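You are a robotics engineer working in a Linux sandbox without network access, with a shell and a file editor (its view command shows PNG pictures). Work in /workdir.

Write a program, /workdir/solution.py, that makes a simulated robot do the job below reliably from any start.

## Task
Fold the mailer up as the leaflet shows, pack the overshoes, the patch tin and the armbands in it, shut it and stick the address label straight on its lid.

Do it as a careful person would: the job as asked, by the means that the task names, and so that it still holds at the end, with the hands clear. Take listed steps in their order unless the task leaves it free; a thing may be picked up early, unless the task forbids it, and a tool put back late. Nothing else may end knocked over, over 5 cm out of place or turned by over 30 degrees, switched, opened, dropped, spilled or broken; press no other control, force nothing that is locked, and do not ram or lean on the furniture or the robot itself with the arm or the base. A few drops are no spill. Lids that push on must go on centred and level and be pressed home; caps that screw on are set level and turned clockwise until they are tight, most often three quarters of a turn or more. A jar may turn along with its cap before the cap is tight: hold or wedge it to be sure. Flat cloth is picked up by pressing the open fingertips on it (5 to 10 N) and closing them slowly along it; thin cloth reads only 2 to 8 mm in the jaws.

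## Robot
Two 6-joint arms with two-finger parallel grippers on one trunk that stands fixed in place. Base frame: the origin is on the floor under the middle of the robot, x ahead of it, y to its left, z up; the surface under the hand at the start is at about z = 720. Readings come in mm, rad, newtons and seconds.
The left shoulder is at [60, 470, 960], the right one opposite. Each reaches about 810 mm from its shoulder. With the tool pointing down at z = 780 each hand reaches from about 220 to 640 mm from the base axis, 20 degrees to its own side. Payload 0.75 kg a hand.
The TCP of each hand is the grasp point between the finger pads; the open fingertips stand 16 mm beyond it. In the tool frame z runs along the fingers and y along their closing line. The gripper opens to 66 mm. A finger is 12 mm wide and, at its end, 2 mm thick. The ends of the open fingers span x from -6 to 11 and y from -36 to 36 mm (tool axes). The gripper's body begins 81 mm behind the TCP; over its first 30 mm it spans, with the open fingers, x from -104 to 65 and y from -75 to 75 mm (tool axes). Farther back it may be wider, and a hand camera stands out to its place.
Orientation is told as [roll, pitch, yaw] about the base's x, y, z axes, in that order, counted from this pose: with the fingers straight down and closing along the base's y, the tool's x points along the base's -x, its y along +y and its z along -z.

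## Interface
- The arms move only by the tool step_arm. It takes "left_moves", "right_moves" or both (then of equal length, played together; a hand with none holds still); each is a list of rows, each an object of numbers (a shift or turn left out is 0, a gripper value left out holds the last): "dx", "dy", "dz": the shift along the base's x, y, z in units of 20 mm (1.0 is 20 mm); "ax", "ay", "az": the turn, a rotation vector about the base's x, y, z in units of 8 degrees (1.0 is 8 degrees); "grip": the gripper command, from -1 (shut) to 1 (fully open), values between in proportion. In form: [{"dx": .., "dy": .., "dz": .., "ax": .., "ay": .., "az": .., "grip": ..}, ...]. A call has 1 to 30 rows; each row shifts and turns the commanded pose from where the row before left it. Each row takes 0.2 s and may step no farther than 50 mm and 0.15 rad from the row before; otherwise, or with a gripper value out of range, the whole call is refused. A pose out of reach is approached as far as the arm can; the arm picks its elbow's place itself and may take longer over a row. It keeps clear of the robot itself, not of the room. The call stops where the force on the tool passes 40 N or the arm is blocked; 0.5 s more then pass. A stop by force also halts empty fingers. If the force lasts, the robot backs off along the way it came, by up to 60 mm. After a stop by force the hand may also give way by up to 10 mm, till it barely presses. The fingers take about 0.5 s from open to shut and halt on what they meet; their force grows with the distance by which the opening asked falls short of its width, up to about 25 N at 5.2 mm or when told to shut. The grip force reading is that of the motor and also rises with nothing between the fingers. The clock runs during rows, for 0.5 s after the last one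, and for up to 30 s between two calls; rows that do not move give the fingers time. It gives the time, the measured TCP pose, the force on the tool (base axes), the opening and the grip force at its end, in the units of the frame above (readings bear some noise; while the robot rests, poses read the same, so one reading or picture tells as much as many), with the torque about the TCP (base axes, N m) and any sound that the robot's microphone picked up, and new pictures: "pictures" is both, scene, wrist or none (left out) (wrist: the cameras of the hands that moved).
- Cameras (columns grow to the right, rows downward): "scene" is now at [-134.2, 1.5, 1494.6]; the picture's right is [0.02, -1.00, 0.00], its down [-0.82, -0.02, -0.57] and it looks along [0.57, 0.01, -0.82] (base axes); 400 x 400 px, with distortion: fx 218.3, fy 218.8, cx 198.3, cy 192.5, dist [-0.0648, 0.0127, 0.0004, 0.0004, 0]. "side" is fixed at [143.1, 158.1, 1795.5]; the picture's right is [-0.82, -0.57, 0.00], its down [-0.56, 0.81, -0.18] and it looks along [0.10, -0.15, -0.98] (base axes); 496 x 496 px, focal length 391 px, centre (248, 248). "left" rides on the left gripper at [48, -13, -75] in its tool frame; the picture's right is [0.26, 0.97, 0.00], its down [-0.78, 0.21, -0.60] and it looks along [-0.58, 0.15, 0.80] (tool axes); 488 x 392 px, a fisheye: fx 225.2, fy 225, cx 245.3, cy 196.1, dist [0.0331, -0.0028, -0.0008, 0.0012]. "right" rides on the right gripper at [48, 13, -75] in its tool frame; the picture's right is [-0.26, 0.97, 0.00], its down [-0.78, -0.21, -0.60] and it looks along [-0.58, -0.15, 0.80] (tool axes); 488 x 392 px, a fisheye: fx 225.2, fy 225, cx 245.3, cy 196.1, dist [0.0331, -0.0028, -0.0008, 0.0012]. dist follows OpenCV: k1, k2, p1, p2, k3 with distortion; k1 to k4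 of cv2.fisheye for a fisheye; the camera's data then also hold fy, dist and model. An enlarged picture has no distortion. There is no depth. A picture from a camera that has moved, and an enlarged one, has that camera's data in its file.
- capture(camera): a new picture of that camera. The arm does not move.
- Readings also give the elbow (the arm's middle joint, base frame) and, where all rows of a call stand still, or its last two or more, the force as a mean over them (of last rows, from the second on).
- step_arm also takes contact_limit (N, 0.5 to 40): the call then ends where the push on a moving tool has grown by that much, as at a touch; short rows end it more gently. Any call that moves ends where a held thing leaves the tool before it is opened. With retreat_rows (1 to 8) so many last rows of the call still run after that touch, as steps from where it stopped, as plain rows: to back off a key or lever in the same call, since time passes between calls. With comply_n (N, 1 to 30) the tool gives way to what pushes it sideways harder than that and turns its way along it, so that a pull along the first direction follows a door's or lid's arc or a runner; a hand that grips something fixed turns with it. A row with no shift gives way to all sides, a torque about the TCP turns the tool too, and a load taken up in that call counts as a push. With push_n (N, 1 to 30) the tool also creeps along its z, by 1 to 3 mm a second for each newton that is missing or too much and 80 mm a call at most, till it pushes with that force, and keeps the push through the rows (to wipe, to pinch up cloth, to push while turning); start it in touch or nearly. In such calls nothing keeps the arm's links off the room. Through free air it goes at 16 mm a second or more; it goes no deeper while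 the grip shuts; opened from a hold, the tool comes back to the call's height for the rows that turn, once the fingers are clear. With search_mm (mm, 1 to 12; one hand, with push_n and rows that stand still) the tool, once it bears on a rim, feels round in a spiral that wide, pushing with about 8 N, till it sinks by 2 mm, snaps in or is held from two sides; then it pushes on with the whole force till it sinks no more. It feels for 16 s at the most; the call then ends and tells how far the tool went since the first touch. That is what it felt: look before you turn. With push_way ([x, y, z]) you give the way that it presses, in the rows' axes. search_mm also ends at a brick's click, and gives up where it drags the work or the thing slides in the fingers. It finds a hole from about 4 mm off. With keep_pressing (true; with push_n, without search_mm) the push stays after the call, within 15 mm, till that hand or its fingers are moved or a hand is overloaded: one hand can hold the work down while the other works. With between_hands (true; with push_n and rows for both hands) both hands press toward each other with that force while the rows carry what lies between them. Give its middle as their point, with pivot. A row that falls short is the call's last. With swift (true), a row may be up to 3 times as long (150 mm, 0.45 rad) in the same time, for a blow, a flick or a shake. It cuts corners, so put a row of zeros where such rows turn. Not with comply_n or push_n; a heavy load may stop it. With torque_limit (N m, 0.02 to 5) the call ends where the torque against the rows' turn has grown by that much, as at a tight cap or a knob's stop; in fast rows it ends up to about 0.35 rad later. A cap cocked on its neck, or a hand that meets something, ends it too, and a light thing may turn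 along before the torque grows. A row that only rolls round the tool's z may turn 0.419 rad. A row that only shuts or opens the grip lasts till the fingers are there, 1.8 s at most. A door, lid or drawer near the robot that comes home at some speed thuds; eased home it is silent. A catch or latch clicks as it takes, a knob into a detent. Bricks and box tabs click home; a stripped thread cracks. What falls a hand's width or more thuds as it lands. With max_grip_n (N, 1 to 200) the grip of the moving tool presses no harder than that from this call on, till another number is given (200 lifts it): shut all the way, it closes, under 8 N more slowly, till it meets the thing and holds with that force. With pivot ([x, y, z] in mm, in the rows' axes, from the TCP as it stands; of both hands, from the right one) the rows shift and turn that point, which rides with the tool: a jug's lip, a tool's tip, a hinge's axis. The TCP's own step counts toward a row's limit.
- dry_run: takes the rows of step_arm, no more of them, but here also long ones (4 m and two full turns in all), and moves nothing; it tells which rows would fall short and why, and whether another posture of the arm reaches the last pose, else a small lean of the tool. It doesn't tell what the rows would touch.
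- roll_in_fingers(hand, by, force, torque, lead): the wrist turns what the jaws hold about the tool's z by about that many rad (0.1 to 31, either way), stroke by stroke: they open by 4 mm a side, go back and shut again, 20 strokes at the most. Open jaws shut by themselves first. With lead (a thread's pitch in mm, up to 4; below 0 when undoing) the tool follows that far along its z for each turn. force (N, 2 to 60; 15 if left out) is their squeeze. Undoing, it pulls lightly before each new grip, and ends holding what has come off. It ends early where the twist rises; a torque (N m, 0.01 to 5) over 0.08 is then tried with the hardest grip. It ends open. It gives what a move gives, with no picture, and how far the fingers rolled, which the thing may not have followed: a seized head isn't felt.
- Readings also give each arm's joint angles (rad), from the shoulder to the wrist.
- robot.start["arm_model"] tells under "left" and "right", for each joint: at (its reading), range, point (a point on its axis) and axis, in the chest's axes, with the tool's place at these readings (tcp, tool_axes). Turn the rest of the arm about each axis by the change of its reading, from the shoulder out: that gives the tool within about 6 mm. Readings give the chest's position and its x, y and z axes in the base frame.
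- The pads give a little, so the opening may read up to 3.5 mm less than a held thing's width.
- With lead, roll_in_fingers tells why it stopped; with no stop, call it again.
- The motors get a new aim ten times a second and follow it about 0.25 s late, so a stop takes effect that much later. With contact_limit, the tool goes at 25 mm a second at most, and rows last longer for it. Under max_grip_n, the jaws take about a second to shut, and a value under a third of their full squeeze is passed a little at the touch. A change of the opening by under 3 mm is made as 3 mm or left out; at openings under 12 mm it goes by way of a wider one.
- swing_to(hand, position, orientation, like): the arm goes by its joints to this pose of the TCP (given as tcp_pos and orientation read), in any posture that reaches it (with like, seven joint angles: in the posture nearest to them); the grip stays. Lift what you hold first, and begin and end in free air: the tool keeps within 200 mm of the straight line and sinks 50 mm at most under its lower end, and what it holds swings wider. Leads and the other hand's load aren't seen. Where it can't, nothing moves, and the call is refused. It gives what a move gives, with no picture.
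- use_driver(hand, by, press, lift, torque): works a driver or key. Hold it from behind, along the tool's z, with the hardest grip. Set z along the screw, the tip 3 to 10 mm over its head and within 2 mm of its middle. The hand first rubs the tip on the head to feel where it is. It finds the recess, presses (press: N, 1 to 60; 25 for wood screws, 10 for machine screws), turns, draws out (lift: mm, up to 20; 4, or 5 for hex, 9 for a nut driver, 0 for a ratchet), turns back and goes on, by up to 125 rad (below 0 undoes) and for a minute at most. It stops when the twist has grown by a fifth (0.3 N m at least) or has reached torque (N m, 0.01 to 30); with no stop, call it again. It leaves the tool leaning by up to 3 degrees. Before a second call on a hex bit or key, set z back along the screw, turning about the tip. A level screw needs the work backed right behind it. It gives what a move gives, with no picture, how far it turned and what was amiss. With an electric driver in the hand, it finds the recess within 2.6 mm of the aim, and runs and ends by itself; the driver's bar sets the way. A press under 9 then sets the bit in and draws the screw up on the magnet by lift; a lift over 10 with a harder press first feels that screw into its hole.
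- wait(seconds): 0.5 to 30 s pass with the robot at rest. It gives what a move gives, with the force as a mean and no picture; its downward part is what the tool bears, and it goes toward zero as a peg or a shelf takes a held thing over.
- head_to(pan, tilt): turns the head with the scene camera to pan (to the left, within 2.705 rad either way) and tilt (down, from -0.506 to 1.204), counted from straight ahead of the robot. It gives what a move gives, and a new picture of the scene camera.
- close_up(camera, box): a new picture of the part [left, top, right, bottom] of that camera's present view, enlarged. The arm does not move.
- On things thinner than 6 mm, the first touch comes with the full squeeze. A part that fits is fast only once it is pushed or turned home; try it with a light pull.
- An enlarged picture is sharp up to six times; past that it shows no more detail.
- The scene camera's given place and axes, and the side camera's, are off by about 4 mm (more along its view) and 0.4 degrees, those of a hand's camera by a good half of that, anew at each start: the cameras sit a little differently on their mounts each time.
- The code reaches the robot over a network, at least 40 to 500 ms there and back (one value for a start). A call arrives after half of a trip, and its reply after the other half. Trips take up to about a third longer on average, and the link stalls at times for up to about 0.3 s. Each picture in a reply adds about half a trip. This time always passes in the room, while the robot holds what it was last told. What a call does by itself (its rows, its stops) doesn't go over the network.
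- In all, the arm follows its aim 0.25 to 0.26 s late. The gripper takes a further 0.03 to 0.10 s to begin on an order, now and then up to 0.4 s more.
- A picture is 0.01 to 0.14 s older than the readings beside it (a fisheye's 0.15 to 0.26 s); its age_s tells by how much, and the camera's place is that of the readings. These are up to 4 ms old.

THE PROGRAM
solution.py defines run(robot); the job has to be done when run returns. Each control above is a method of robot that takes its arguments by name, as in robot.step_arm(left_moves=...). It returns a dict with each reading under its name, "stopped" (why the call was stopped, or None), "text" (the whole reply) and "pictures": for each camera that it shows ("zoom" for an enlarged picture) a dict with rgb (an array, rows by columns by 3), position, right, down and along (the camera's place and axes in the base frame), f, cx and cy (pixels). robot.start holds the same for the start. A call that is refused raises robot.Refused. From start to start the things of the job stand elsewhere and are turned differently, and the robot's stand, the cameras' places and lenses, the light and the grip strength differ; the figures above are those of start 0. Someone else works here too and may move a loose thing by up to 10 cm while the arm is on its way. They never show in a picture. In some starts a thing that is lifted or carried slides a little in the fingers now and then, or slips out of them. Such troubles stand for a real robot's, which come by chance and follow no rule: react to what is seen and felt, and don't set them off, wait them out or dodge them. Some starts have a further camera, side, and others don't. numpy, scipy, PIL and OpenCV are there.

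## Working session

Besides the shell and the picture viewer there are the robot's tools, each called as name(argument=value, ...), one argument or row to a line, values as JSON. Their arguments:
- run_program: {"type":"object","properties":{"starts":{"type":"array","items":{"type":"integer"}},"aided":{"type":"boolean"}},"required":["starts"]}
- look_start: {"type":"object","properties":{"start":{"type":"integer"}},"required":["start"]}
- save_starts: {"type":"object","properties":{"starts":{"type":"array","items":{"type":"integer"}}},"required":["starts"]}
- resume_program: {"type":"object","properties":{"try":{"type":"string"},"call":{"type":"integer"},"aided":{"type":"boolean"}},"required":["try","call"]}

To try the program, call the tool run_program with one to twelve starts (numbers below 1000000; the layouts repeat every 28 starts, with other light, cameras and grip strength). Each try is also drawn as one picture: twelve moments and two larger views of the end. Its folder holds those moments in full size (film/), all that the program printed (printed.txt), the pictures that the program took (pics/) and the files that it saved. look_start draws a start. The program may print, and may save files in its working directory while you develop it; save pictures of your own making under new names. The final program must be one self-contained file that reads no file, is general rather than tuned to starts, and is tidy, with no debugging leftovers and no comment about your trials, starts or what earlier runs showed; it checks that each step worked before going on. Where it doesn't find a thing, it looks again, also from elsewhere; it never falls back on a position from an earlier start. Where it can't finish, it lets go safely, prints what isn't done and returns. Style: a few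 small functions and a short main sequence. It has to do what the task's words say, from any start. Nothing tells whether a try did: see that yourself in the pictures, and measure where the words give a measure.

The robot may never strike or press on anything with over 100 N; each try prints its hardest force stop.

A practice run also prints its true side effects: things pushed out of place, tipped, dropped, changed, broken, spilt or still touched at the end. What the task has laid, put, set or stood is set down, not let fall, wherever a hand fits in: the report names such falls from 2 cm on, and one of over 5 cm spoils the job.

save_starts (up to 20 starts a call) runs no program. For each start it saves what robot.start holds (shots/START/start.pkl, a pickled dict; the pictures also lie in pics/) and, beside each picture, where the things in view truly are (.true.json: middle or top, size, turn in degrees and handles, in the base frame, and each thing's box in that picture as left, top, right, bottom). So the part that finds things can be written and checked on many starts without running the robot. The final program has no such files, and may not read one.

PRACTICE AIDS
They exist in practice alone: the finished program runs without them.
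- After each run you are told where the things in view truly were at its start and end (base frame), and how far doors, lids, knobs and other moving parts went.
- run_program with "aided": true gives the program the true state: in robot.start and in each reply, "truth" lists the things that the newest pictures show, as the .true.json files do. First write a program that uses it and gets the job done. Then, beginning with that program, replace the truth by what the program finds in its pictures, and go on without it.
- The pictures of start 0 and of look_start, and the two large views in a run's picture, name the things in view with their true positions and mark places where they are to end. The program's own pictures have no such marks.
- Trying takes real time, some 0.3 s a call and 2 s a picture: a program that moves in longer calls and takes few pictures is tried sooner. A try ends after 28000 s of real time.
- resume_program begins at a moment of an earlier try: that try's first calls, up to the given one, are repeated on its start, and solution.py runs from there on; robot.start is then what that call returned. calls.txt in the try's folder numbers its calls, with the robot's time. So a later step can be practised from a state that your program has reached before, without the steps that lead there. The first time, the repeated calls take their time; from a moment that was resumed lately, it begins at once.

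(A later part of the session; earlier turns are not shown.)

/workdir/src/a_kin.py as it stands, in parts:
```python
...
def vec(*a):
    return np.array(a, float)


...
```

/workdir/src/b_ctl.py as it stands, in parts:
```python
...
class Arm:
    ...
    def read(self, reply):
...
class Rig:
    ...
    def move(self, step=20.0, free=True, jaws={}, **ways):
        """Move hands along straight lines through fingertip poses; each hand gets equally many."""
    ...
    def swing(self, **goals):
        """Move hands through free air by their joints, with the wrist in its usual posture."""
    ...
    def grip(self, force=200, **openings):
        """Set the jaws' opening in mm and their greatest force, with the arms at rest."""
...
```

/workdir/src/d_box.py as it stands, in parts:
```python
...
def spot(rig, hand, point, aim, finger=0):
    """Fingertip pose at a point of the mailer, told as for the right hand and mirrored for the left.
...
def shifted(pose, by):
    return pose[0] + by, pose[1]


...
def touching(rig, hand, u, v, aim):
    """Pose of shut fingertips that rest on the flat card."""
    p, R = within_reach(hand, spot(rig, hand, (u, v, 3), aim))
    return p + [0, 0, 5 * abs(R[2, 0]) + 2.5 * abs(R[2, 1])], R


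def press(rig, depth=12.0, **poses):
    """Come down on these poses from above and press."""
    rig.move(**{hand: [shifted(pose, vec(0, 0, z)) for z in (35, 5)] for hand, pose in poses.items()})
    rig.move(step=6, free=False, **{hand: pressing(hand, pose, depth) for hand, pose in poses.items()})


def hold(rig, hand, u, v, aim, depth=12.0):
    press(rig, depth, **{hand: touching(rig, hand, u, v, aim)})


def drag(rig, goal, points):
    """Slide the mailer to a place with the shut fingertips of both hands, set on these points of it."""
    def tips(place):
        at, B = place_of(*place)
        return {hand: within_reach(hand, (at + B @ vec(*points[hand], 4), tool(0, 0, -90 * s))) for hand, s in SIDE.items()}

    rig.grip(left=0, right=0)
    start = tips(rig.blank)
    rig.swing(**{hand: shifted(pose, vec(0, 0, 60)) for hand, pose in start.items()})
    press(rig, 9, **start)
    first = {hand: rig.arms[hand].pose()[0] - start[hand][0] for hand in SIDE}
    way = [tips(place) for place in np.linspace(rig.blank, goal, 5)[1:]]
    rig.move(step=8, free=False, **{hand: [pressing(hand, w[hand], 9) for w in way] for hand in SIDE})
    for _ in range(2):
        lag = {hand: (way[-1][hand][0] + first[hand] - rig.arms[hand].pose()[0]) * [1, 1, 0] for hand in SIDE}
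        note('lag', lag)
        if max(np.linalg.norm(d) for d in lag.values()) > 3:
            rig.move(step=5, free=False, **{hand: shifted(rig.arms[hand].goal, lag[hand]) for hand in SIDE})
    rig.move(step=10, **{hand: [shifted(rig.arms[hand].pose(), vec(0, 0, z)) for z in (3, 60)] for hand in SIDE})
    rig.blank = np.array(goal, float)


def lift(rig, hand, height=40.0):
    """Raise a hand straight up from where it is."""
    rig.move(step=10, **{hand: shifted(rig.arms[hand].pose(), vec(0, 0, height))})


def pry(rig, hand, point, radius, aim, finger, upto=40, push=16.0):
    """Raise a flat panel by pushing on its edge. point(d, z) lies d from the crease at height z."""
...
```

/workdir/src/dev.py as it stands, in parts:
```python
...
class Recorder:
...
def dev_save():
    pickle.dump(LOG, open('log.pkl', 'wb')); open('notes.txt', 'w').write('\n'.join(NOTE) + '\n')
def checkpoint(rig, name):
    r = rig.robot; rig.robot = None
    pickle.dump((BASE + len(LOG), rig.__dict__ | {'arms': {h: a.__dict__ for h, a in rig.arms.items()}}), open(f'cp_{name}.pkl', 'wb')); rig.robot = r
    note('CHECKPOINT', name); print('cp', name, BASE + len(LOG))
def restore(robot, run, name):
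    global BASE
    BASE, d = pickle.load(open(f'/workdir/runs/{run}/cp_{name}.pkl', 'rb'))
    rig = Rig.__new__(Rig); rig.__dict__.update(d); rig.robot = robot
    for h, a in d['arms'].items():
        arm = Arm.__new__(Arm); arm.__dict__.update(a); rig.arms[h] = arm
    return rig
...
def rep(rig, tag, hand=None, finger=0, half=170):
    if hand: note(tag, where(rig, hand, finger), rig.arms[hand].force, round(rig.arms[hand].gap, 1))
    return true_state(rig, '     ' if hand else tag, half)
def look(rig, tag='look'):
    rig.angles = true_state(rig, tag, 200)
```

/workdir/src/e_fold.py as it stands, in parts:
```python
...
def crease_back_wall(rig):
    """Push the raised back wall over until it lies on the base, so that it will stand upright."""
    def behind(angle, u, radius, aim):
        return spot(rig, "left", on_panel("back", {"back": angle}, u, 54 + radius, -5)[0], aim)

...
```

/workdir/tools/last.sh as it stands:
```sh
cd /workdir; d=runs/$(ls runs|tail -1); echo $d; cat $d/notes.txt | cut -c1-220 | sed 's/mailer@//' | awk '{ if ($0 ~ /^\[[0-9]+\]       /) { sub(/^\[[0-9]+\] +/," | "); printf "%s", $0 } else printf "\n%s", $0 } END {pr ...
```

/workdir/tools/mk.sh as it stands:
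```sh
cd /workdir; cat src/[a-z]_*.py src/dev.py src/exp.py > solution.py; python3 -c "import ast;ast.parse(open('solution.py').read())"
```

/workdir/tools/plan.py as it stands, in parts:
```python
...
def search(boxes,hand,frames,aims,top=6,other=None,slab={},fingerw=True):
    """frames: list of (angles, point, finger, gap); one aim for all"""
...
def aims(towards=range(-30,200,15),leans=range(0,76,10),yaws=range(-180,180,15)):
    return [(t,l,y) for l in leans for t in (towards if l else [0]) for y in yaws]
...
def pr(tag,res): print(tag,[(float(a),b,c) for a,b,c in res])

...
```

resume_program(
  try="008_start9",
  call=51,
  aided=true,
)

```text
start 9: the program ran to its end; ended at 181 s after 61 calls; force stops 0; side effects: mailer back is still touched; mailer right inner is still touched; mailer left dust is still touched; picture: runs/021_start9/film.png
truly, at the start (base frame, mm): mailer middle [333.0, 29.0, 721.0], turned -91.0 degrees; overshoes middle [394.0, 490.0, 737.0], turned 93.0 degrees; mailer inside top [337.0, 29.0, 723.0], turned -91.0 degrees; patch tin middle [415.0, 392.0, 737.0], turned 9.0 degrees; armbands middle [418.0, 314.0, 737.0], turned 14.0 degrees; address label middle [368.0, -263.0, 795.0], turned -118.0 degrees; mailer front wall middle [247.0, 30.0, 721.0], turned to 0.0 degrees (shut 90.0, open 0.0); mailer right front ear middle [247.0, -83.0, 721.0], turned to -0.0 degrees (shut 90.0, open 0.0); small order board middle [408.0, 406.0, 724.0], turned 9.0 degrees; mailer right outer wall middle [331.0, -96.0, 721.0], turned to -0.0 degrees (shut 90.0, open 0.0); mailer back wall middle [418.0, 29.0, 721.0], turned to -0.0 degrees (shut 90.0, open 0.0); mailer left front ear middle [250.0, 144.0,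 721.0], turned to -0.0 degrees (shut 90.0, open 0.0); mailer left outer wall middle [334.0, 154.0, 721.0], turned to -0.0 degrees (shut 90.0, open 0.0); mailer right wall top middle [331.0, -130.0, 721.0], turned to 0.0 degrees (shut 90.0, open 0.0); mailer right back ear middle [416.0, -85.0, 721.0], turned to 0.0 degrees (shut 90.0, open 0.0); mailer left wall top middle [334.0, 189.0, 721.0], turned to 0.0 degrees (shut 90.0, open 0.0)
truly, at the end (base frame, mm): mailer middle [282.0, 33.0, 722.0], turned -60.0 degrees; overshoes middle [394.0, 490.0, 737.0], turned 93.0 degrees; mailer inside top [286.0, 35.0, 723.0], turned -60.0 degrees; patch tin middle [415.0, 392.0, 737.0], turned 9.0 degrees; armbands middle [418.0, 314.0, 737.0], turned 14.0 degrees; address label middle [368.0, -263.0, 795.0], turned -118.0 degrees; mailer right wall top middle [363.0, -105.0, 721.0], turned to -1.1 degrees (shut 90.0, open 0.0); mailer right inner wall middle [380.0, -135.0, 721.0], turned to 1.3 degrees (shut 90.0, open 0.0); mailer back wall middle [319.0, 54.0, 751.0], turned to 110.8 degrees (shut 90.0, open 0.0); mailer lid middle [292.0, 38.0, 829.0], turned to 1.7 degrees (shut 90.0, open 0.0); mailer right front ear middle [267.0, -108.0, 723.0], turned to 1.4 degrees (shut 90.0, open 0.0); mailer right outer wall middle [345.0, -75.0, 722.0], turned to -0.0 degrees (shut 90.0, open 0.0); mailer left lid wing middle [232.0, 122.0, 825.0], turned to 26.3 degrees (shut 90.0, open 0.0); mailer left back ear middle [262.0, 153.0, 750.0], turned to -1.1 degrees (shut 90.0, open 0.0); mailer right back ear middle [377.0, -43.0, 750.0], turned to -1.3 degrees (shut 90.0, open 0.0); mailer left outer wall middle [219.0, 141.0, 722.0], turned to 0.0 degrees (shut 90.0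, open 0.0)
truly, parts that move: mailer front wall turns from 90 (shut) to 0 (open) degrees: 0 at the start, 0 to 0.1 on the way, 0.1 at the end; mailer right front ear turns from 90 (shut) to 0 (open) degrees: -0 at the start, -0 to 5 on the way, 1.4 at the end; mailer right outer wall turns from 90 (shut) to 0 (open) degrees: -0 at the start, -2 to 3.6 on the way, -0 at the end; mailer back wall turns from 90 (shut) to 0 (open) degrees: -0 at the start, -0 to 110.8 on the way, 110.8 at the end; mailer left front ear turns from 90 (shut) to 0 (open) degrees: -0 at the start, -0 to 0.2 on the way, 0.2 at the end; mailer left outer wall turns from 90 (shut) to 0 (open) degrees: -0 at the start, -0.5 to 2.7 on the way, 0 at the end; mailer right wall top turns from 90 (shut) to 0 (open) degrees: 0 at the start, -1.1 to 1.3 on the way, -1.1 at the end; mailer right back ear turns from 90 (shut) to 0 (open) degrees: 0 at the start, -1.5 to 0.1 on the way, -1.3 at the end
cp raised 83
cp dragged 92
cp under 100
Traceback (most recent call last):
  File "solution.py", line 896, in run
    crease_back_wall(rig); look(rig); checkpoint(rig,'back')
    ~~~~~~~~~~~~~~~~^^^^^
  File "solution.py", line 752, in crease_back_wall
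    rig.move(step=10, free=False, left=behind(*w)); rep(rig,w[0],'left')
    ~~~~~~~~^^^^^^^^^^^^^^^^^^^^^^^^^^^^^^^^^^^^^^
  File "solution.py", line 229, in move
    then = {hand: self.arms[hand].joints(between(w[k - 1], w[k], later), now[hand]) for hand, w in ways.items()}
                  ~~~~~~~~~~~~~~~~~~~~~~^^^^^^^^^^^^^^^^^^^^^^^^^^^^^^^^^^^^^^^^^^^
  File "solution.py", line 141, in joints
    raise Trouble(f"the {self.hand} hand cannot reach {pose[0].round()}")
<run_path>.Trouble: the left hand cannot reach [282.  87. 769.]
```

```bash
sh /workdir/tools/last.sh
```

```text
runs/021_start9

[52]  [333.0, 29.0, 721.0],-91.0,0
[52] true_off [-2.9  2.   0.5]
[53]  [333.0, 29.0, 721.0],-91.0,0
[58] look [334.0, 30.0, 722.0],-91.0,0
[64] pried [124.4 186.3  30.6] [-5.3 11.2 -3.3] 66.1 | Lliwi=36 [334.0, 31.0, 722.0],-91.0,0
[67] look Lliwi=13 [334.0, 31.0, 722.0],-91.0,0
[74] look Lliwi=18 [332.0, 29.0, 721.0],-92.0,0
[76] grasp [ 97.5 179.4  17.6] [ 5.5 -0.4 -8. ] 2.0 | Lliwi=44 [333.0, 29.0, 721.0],-92.0,0
[83] look Lliwi=20 bawa=29 [332.0, 29.0, 721.0],-91.0,0
[83] CHECKPOINT raised
[89] lag {'right': array([ 2.1, -2.2, -0. ]), 'left': array([ 1.6,  0.8, -0. ])}
[90] lag {'right': array([ 0.4, -2. , -0. ]), 'left': array([ 0.2,  0.8, -0. ])}
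[92] look Lwato=1 [373.0, 27.0, 722.0],-91.0,0
[92] CHECKPOINT dragged
[98] look Rwato=-1 Rinwa=1 Lliwi=20 [375.0, 30.0, 722.0],-91.0,0
[99] under [ 63.6 179.   53.4] [-15.9   7.4   7.2] 0.0 | Lliwi=24 Rwato=1 Rinwa=2 Rfrea=2 Rouwa=4 tufl=-1 bawa=32 [375.0, 29.0, 736.0],-91.0,7
[100] CHECKPOINT under
[101] 50 [ 59.5 127.8  79.7] [13.5 -4.6 -8.8] 0.0 | Lliwi=28 Rwato=1 Rinwa=2 Rfrea=2 Rouwa=3 li=2 bawa=52 tufl=-1 [373.0, 30.0, 734.0],-90.0,6
[103] 70 [57.9 93.7 88.4] [15.2 -3.6 -8.1] 0.0 | Lliwi=26 Rwato=1 Rinwa=2 Rfrea=2 Rouwa=2 li=3 bawa=64 Rbaea=-1 tufl=-1 [367.0, 32.0, 735.0],-88.0,6
[105] 90 [57.6 62.6 92.9] [15.3 -2.9 -7.7] 0.0 | Rinwa=4 Lliwi=21 Rouwa=2 Rfrea=4 li=3 bawa=71 Rbaea=-1 [349.0, 35.0, 741.0],-82.0,8
[107] 105 [53.5 40.5 88.2] [12.1 -3.3 -7.1] 0.0 | Rwato=1 Rinwa=5 bawa=71 Rouwa=2 Rfrea=5 li=3 Lliwi=20 Rbaea=-2 [315.0, 36.0, 747.0],-70.0,10
[109] 120 [50.6 24.7 79.6] [12.  -5.9 -9.2] 0.0 | Rwato=1 Rinwa=6 Lbaea=-2 Rouwa=-2 bawa=107 Rfrea=4 Lliwi=20 li=2 Louwa=3 Rbaea=-1 [305.0, 35.0, 746.0],-67.0,10
[111] 135 [49.3 10.1 56.9] [4.1 0.  3.6] 0.0 | Rwato=-1 Rinwa=1 bawa=111 li=2 Rfrea=1 Lliwi=26 Lbaea=-1 Rbaea=-1 [282.0, 33.0, 722.0],-60.0,0
```

```bash
cd /workdir
python3 - <<'E'
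exec(open('tools/plan.py').read())
boxes=[(375,-80,-90),(375,90,-90)]
for b in (118,128):
 for pt in ((10,-32,6),(50,-32,6),(10,-42,6)):
  pr(f'{b} {pt}',search(boxes,'right',[({'back':b},pt,0,0)],aims(range(-15,100,15),range(25,55,5)),top=3))
E
```

```text
118 (10, -32, 6) [(16.3, (15, 40, -90), 'panel0'), (16.0, (15, 40, 90), 'panel0'), (13.7, (15, 40, 105), 'deck0')]
118 (50, -32, 6) [(16.3, (0, 40, -90), 'deck0'), (16.3, (0, 40, 90), 'deck0'), (16.1, (15, 40, -90), 'panel0')]
118 (10, -42, 6) [(18.4, (30, 40, -90), 'panel0'), (17.9, (30, 40, 90), 'panel0'), (17.4, (30, 40, 105), 'panel1')]
128 (10, -32, 6) [(5.3, (0, 40, -180), 'ik1'), (2.9, (15, 40, -180), 'panel0'), (1.9, (0, 40, -150), 'panel0')]
128 (50, -32, 6) [(5.4, (0, 40, -180), 'panel0'), (2.8, (-15, 40, -180), 'panel0'), (2.7, (15, 40, -180), 'panel0')]
128 (10, -42, 6) [(5.4, (30, 40, -135), 'panel0'), (4.2, (30, 40, -165), 'panel0'), (3.7, (15, 40, -150), 'deck0')]
```

```bash
cd /workdir; python3 - <<'E'
p='src/e_fold.py'; s=open(p).read()
s=s[:s.index('    rig.grip(left=0, right=0)\n    low =')]+'''    rig.grip(left=0, right=0)
    low = rig.angles["back"] - 5
    rig.swing(right=shifted(touching(rig, "right", 0, -30, (15, 38, -90)), vec(20, 0, 25)),
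              left=shifted(behind(low, 165, 135, (90, 64, 90)), vec(0, 0, 30)))
    hold(rig, "right", 0, -30, (15, 38, -90), 14)
    look(rig)
    rig.move(step=10, left=[behind(low, u, 135, (90, 64, 90)) for u in (150, 62)]); rep(rig,'under','left')
    checkpoint(rig,'under')
    way = ((50, 60, 120, (95, 68, 95)), (70, 55, 105, (105, 65, 110)), (90, 55, 90, (110, 58, 120)), (105, 55, 75, (108, 53, 120)),
           (122, 55, 58, (105, 48, 120)), (135, 52, 54, (102, 44, 120)), (150, 50, 50, (100, 40, 120)), (165, 45, 48, (100, 37, 120)),
           (185, 40, 48, (100, 35, 120)))
    for w in way[:5]:
        rig.move(step=10, free=False, left=behind(*w)); rep(rig,w[0],'left')
    checkpoint(rig,'120')
    rig.move(right=[spot(rig, "right", point, (15, lean, -90)) for point, lean in
                    (((0, -34, 14), 38), ((110, -45, 20), 38), ((185, -50, 70), 30), ((240, -40, 150), 10))]); rep(rig,'gone','left')
    for w in way[5:]:
        rig.move(step=10, free=False, left=behind(*w)); rep(rig,w[0],'left')
    rig.move(step=15, left=[behind(*w) for w in way[-2:1:-1]] + [behind(70, 160, 90, way[2][3])])
'''
open(p,'w').write(s)
p='src/d_box.py'; s=open(p).read()
s=s.replace("for z in (35, 5)] for hand, pose in poses.items()})","for z in (22, 5)] for hand, pose in poses.items()})")
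open(p,'w').write(s)
E
cat > src/exp.py <<'E'
def run(robot):
    robot=Recorder(robot); rig=restore(robot,'021_start9','dragged')
    try:
        crease_back_wall(rig); look(rig); checkpoint(rig,'back')
    except Exception: traceback.print_exc()
    finally: dev_save()
E
sh tools/mk.sh
```

```text
(no output)
```

resume_program(
  try="021_start9",
  call=92,
  aided=true,
)

```text
start 9: the program ran to its end; ended at 188 s after 19 calls; force stops 0; side effects: mailer is still touched; mailer lid is still touched; picture: runs/022_start9/film.png
truly, at the start (base frame, mm): mailer middle [333.0, 29.0, 721.0], turned -91.0 degrees; overshoes middle [394.0, 490.0, 737.0], turned 93.0 degrees; mailer inside top [337.0, 29.0, 723.0], turned -91.0 degrees; patch tin middle [415.0, 392.0, 737.0], turned 9.0 degrees; armbands middle [418.0, 314.0, 737.0], turned 14.0 degrees; address label middle [368.0, -263.0, 795.0], turned -118.0 degrees; mailer front wall middle [247.0, 30.0, 721.0], turned to 0.0 degrees (shut 90.0, open 0.0); mailer right front ear middle [247.0, -83.0, 721.0], turned to -0.0 degrees (shut 90.0, open 0.0); small order board middle [408.0, 406.0, 724.0], turned 9.0 degrees; mailer right outer wall middle [331.0, -96.0, 721.0], turned to -0.0 degrees (shut 90.0, open 0.0); mailer back wall middle [418.0, 29.0, 721.0], turned to -0.0 degrees (shut 90.0, open 0.0); mailer left front ear middle [250.0, 144.0, 721.0], turned to -0.0 degrees (shut 90.0, open 0.0); mailer left outer wall middle [334.0, 154.0, 721.0], turned to -0.0 degrees (shut 90.0, open 0.0); mailer right wall top middle [331.0, -130.0, 721.0], turned to 0.0 degrees (shut 90.0, open 0.0); mailer right back ear middle [416.0, -85.0, 721.0], turned to 0.0 degrees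 (shut 90.0, open 0.0); mailer left wall top middle [334.0, 189.0, 721.0], turned to 0.0 degrees (shut 90.0, open 0.0)
truly, at the end (base frame, mm): mailer middle [374.0, 28.0, 721.0], turned -91.0 degrees; overshoes middle [394.0, 490.0, 737.0], turned 93.0 degrees; mailer inside top [378.0, 28.0, 723.0], turned -91.0 degrees; patch tin middle [415.0, 392.0, 737.0], turned 9.0 degrees; armbands middle [418.0, 314.0, 737.0], turned 14.0 degrees; address label middle [368.0, -263.0, 795.0], turned -118.0 degrees; mailer front wall middle [289.0, 30.0, 722.0], turned to 0.1 degrees (shut 90.0, open 0.0); mailer left lid wing middle [372.0, 132.0, 822.0], turned to 20.2 degrees (shut 90.0, open 0.0); mailer left back ear middle [417.0, 142.0, 749.0], turned to 0.1 degrees (shut 90.0, open 0.0); mailer lid middle [378.0, 28.0, 825.0], turned to 2.3 degrees (shut 90.0, open 0.0); mailer back wall middle [415.0, 28.0, 750.0], turned to 114.8 degrees (shut 90.0, open 0.0); mailer left outer wall middle [376.0, 153.0, 721.0], turned to 0.0 degrees (shut 90.0, open 0.0); mailer right front ear middle [288.0, -84.0, 722.0], turned to 0.1 degrees (shut 90.0, open 0.0); mailer right outer wall middle [372.0, -97.0, 722.0], turned to 0.0 degrees (shut 90.0, open 0.0); mailer left wall top middle [376.0, 188.0, 722.0], turned to 0.9 degrees (shut 90.0, open 0.0); mailer left front ear middle [291.0, 143.0, 722.0], turned to 0.2 degrees (shut 90.0, open 0.0)
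truly, parts that move: mailer front wall turns from 90 (shut) to 0 (open) degrees: 0 at the start, 0 to 0.1 on the way, 0.1 at the end; mailer right front ear turns from 90 (shut) to 0 (open) degrees: -0 at the start, -0 to 0.1 on the way, 0.1 at the end; mailer right outer wall turns from 90 (shut) to 0 (open) degrees: -0 at the start, -0.1 to 0.1 on the way, 0 at the end; mailer back wall turns from 90 (shut) to 0 (open) degrees: -0 at the start, -0 to 114.8 on the way, 114.8 at the end; mailer left front ear turns from 90 (shut) to 0 (open) degrees: -0 at the start, -0 to 0.2 on the way, 0.2 at the end; mailer left outer wall turns from 90 (shut) to 0 (open) degrees: -0 at the start, -0.1 to -0 on the way, 0 at the end; mailer right wall top turns from 90 (shut) to 0 (open) degrees: 0 at the start, 0 to 0.6 on the way, 0.6 at the end; mailer right back ear turns from 90 (shut) to 0 (open) degrees: 0 at the start, 0 to 0.1 on the way, 0.1 at the end
cp under 101
cp 120 111
Traceback (most recent call last):
  File "solution.py", line 897, in run
    crease_back_wall(rig); look(rig); checkpoint(rig,'back')
    ~~~~~~~~~~~~~~~~^^^^^
  File "solution.py", line 754, in crease_back_wall
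    rig.move(right=[spot(rig, "right", point, (15, lean, -90)) for point, lean in
    ~~~~~~~~^^^^^^^^^^^^^^^^^^^^^^^^^^^^^^^^^^^^^^^^^^^^^^^^^^^^^^^^^^^^^^^^^^^^^
  File "solution.py", line 229, in move
    then = {hand: self.arms[hand].joints(between(w[k - 1], w[k], later), now[hand]) for hand, w in ways.items()}
                  ~~~~~~~~~~~~~~~~~~~~~~^^^^^^^^^^^^^^^^^^^^^^^^^^^^^^^^^^^^^^^^^^^
  File "solution.py", line 141, in joints
    raise Trouble(f"the {self.hand} hand cannot reach {pose[0].round()}")
<run_path>.Trouble: the right hand cannot reach [ 322. -165.  806.]
```

```bash
sh /workdir/tools/last.sh
```

```text
runs/022_start9

[99] look Lliwi=20 bawa=27 [374.0, 28.0, 721.0],-91.0,0
[100] under [ 62.9 179.   48.8] [-15.5   8.    6.5] 0.0 | Lliwi=28 li=1 tufl=-1 bawa=40 [374.0, 28.0, 721.0],-91.0,0
[101] CHECKPOINT under
[102] 50 [ 61.  132.8  87.3] [ 18.4  -5.7 -10.4] 0.0 | Lliwi=27 li=4 tufl=-1 bawa=60 [374.0, 28.0, 721.0],-91.0,0
[104] 70 [56.4 96.8 97.5] [16.7 -5.2 -9.6] 0.0 | Lliwi=26 li=5 bawa=73 tufl=-1 [374.0, 28.0, 721.0],-91.0,0
[106] 90 [54.8 60.9 93.1] [11.7 -2.7 -6.2] 0.0 | Lliwi=20 li=6 bawa=90 tufl=-1 [374.0, 28.0, 721.0],-91.0,0
[108] 105 [54.1 41.1 78.6] [15.3 -6.1 -6.8] 0.0 | Lliwi=20 li=6 bawa=102 tufl=-1 [374.0, 28.0, 721.0],-91.0,0
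[110] 122 [53.5 31.3 60.3] [14.1 -6.6 -7.1] 0.0 | Lliwi=20 li=2 bawa=115 Lwato=1 [374.0, 28.0, 721.0],-91.0,0
[111] CHECKPOINT 120
```

```bash
cd /workdir; python3 - <<'E'
p='src/e_fold.py'; s=open(p).read()
s=s.replace("(15, 38, -90)","(15, 38, 90)").replace("(122, 55, 58,","(128, 55, 58,").replace("(135, 52, 54,","(140, 52, 54,").replace("(150, 50, 50,","(153, 50, 50,")
old=s[s.index('    rig.move(right=[spot(rig, "right", point, (15, lean'):s.index("; rep(rig,'gone'")]
s=s.replace(old,'    rig.move(right=[spot(rig, "right", point, (15, 38, 90)) for point in ((0, -34, 14), (110, -38, 20), (215, -40, 60), (240, -40, 150))])')
s=s.replace('''    for w in way[:5]:
        rig.move(step=10, free=False, left=behind(*w)); rep(rig,w[0],'left')
''','''    rig.move(step=10, free=False, left=[behind(*w) for w in way[:5]]); rep(rig,'120','left')
''').replace("    checkpoint(rig,'under')\n","")
open(p,'w').write(s)
E
sh tools/mk.sh
```

```text
(no output)
```

resume_program(
  try="021_start9",
  call=92,
  aided=true,
)

```text
start 9: the program ran to its end; ended at 180 s after 12 calls; force stops 0; side effects: mailer flap is still touched; picture: runs/023_start9/film.png
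truly, at the start (base frame, mm): mailer middle [333.0, 29.0, 721.0], turned -91.0 degrees; overshoes middle [394.0, 490.0, 737.0], turned 93.0 degrees; mailer inside top [337.0, 29.0, 723.0], turned -91.0 degrees; patch tin middle [415.0, 392.0, 737.0], turned 9.0 degrees; armbands middle [418.0, 314.0, 737.0], turned 14.0 degrees; address label middle [368.0, -263.0, 795.0], turned -118.0 degrees; mailer front wall middle [247.0, 30.0, 721.0], turned to 0.0 degrees (shut 90.0, open 0.0); mailer right front ear middle [247.0, -83.0, 721.0], turned to -0.0 degrees (shut 90.0, open 0.0); small order board middle [408.0, 406.0, 724.0], turned 9.0 degrees; mailer right outer wall middle [331.0, -96.0, 721.0], turned to -0.0 degrees (shut 90.0, open 0.0); mailer back wall middle [418.0, 29.0, 721.0], turned to -0.0 degrees (shut 90.0, open 0.0); mailer left front ear middle [250.0, 144.0, 721.0], turned to -0.0 degrees (shut 90.0, open 0.0); mailer left outer wall middle [334.0, 154.0, 721.0], turned to -0.0 degrees (shut 90.0, open 0.0); mailer right wall top middle [331.0, -130.0, 721.0], turned to 0.0 degrees (shut 90.0, open 0.0); mailer right back ear middle [416.0, -85.0, 721.0], turned to 0.0 degrees (shut 90.0, open 0.0); mailer left wall top middle [334.0, 189.0, 721.0], turned to 0.0 degrees (shut 90.0, open 0.0)
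truly, at the end (base frame, mm): mailer middle [280.0, -10.0, 722.0], turned -65.0 degrees; overshoes middle [394.0, 490.0, 737.0], turned 93.0 degrees; mailer inside top [283.0, -9.0, 724.0], turned -65.0 degrees; patch tin middle [415.0, 392.0, 737.0], turned 9.0 degrees; armbands middle [418.0, 314.0, 737.0], turned 14.0 degrees; address label middle [368.0, -263.0, 795.0], turned -118.0 degrees; mailer lid middle [364.0, 28.0, 831.0], turned to 1.5 degrees (shut 90.0, open 0.0); mailer left lid wing middle [313.0, 119.0, 835.0], turned to 20.1 degrees (shut 90.0, open 0.0); mailer back wall middle [339.0, 17.0, 752.0], turned to 69.3 degrees (shut 90.0, open 0.0); mailer left back ear middle [289.0, 120.0, 752.0], turned to 0.1 degrees (shut 90.0, open 0.0); mailer tuck flap middle [389.0, 39.0, 907.0], turned to -0.5 degrees (shut 90.0, open 0.0); mailer right lid wing middle [409.0, -67.0, 830.0], turned to 0.1 degrees (shut 90.0, open 0.0); mailer right inner wall middle [363.0, -186.0, 722.0], turned to 0.1 degrees (shut 90.0, open 0.0); label feeder middle [406.0, -283.0, 757.0], turned -118.0 degrees; mailer right wall top middle [348.0, -155.0, 722.0], turned to 0.5 degrees (shut 90.0, open 0.0); mailer right back ear middle [387.0, -86.0, 749.0], turned to 0.1 degrees (shut 90.0, open 0.0)
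truly, parts that move: mailer front wall turns from 90 (shut) to 0 (open) degrees: 0 at the start, 0 to 0.1 on the way, 0.1 at the end; mailer right front ear turns from 90 (shut) to 0 (open) degrees: -0 at the start, -0 to 0.1 on the way, 0.1 at the end; mailer right outer wall turns from 90 (shut) to 0 (open) degrees: -0 at the start, -0 to -0 on the way, 0 at the end; mailer back wall turns from 90 (shut) to 0 (open) degrees: -0 at the start, -0 to 120.1 on the way, 69.3 at the end; mailer left front ear turns from 90 (shut) to 0 (open) degrees: -0 at the start, -0 to 0.2 on the way, 0.2 at the end; mailer left outer wall turns from 90 (shut) to 0 (open) degrees: -0 at the start, -0 to 0.1 on the way, 0.1 at the end; mailer right wall top turns from 90 (shut) to 0 (open) degrees: 0 at the start, 0 to 0.6 on the way, 0.5 at the end; mailer right back ear turns from 90 (shut) to 0 (open) degrees: 0 at the start, 0 to 0.1 on the way, 0.1 at the end
cp 120 102
Traceback (most recent call last):
  File "solution.py", line 894, in run
    crease_back_wall(rig); look(rig); checkpoint(rig,'back')
    ~~~~~~~~~~~~~~~~^^^^^
  File "solution.py", line 754, in crease_back_wall
    rig.move(step=10, free=False, left=behind(*w)); rep(rig,w[0],'left')
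    ~~~~~~~~^^^^^^^^^^^^^^^^^^^^^^^^^^^^^^^^^^^^^^
  File "solution.py", line 229, in move
    then = {hand: self.arms[hand].joints(between(w[k - 1], w[k], later), now[hand]) for hand, w in ways.items()}
                  ~~~~~~~~~~~~~~~~~~~~~~^^^^^^^^^^^^^^^^^^^^^^^^^^^^^^^^^^^^^^^^^^^
  File "solution.py", line 141, in joints
    raise Trouble(f"the {self.hand} hand cannot reach {pose[0].round()}")
<run_path>.Trouble: the left hand cannot reach [268.  46. 760.]
```

```bash
sh /workdir/tools/last.sh
```

```text
runs/023_start9

[98] look Lliwi=20 bawa=27 [374.0, 29.0, 721.0],-91.0,0
[99] under [ 64.2 179.8  50.9] [-16.1   8.6   6.8] 0.0 | Lliwi=29 li=1 tufl=-1 bawa=40 [374.0, 29.0, 721.0],-91.0,0
[101] 120 [54.  26.  56.1] [14.8 -5.6 -6.1] 0.0 | Lliwi=20 bawa=120 li=2 Lwato=1 [374.0, 29.0, 721.0],-91.0,0
[102] CHECKPOINT 120
[103] gone [52.8 22.9 55.4] [ 8.6 -4.4 -3.7] 0.0 | li=2 Lliwi=20 bawa=69 [280.0, -10.0, 722.0],-65.0,1
```

```bash
cd /workdir; wc -l src/*.py tools/*
```

```text
   91 src/a_kin.py
  179 src/b_ctl.py
  285 src/c_vis.py
  145 src/d_box.py
  135 src/dev.py
   55 src/e_fold.py
    6 src/exp.py
    1 tools/last.sh
   26 tools/layouts.py
   81 tools/lib0.py
    1 tools/mk.sh
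   14 tools/mont.py
   72 tools/plan.py
   31 tools/stiff.py
    6 tools/truth.py
   87 tools/vis0.py
 1215 total
```

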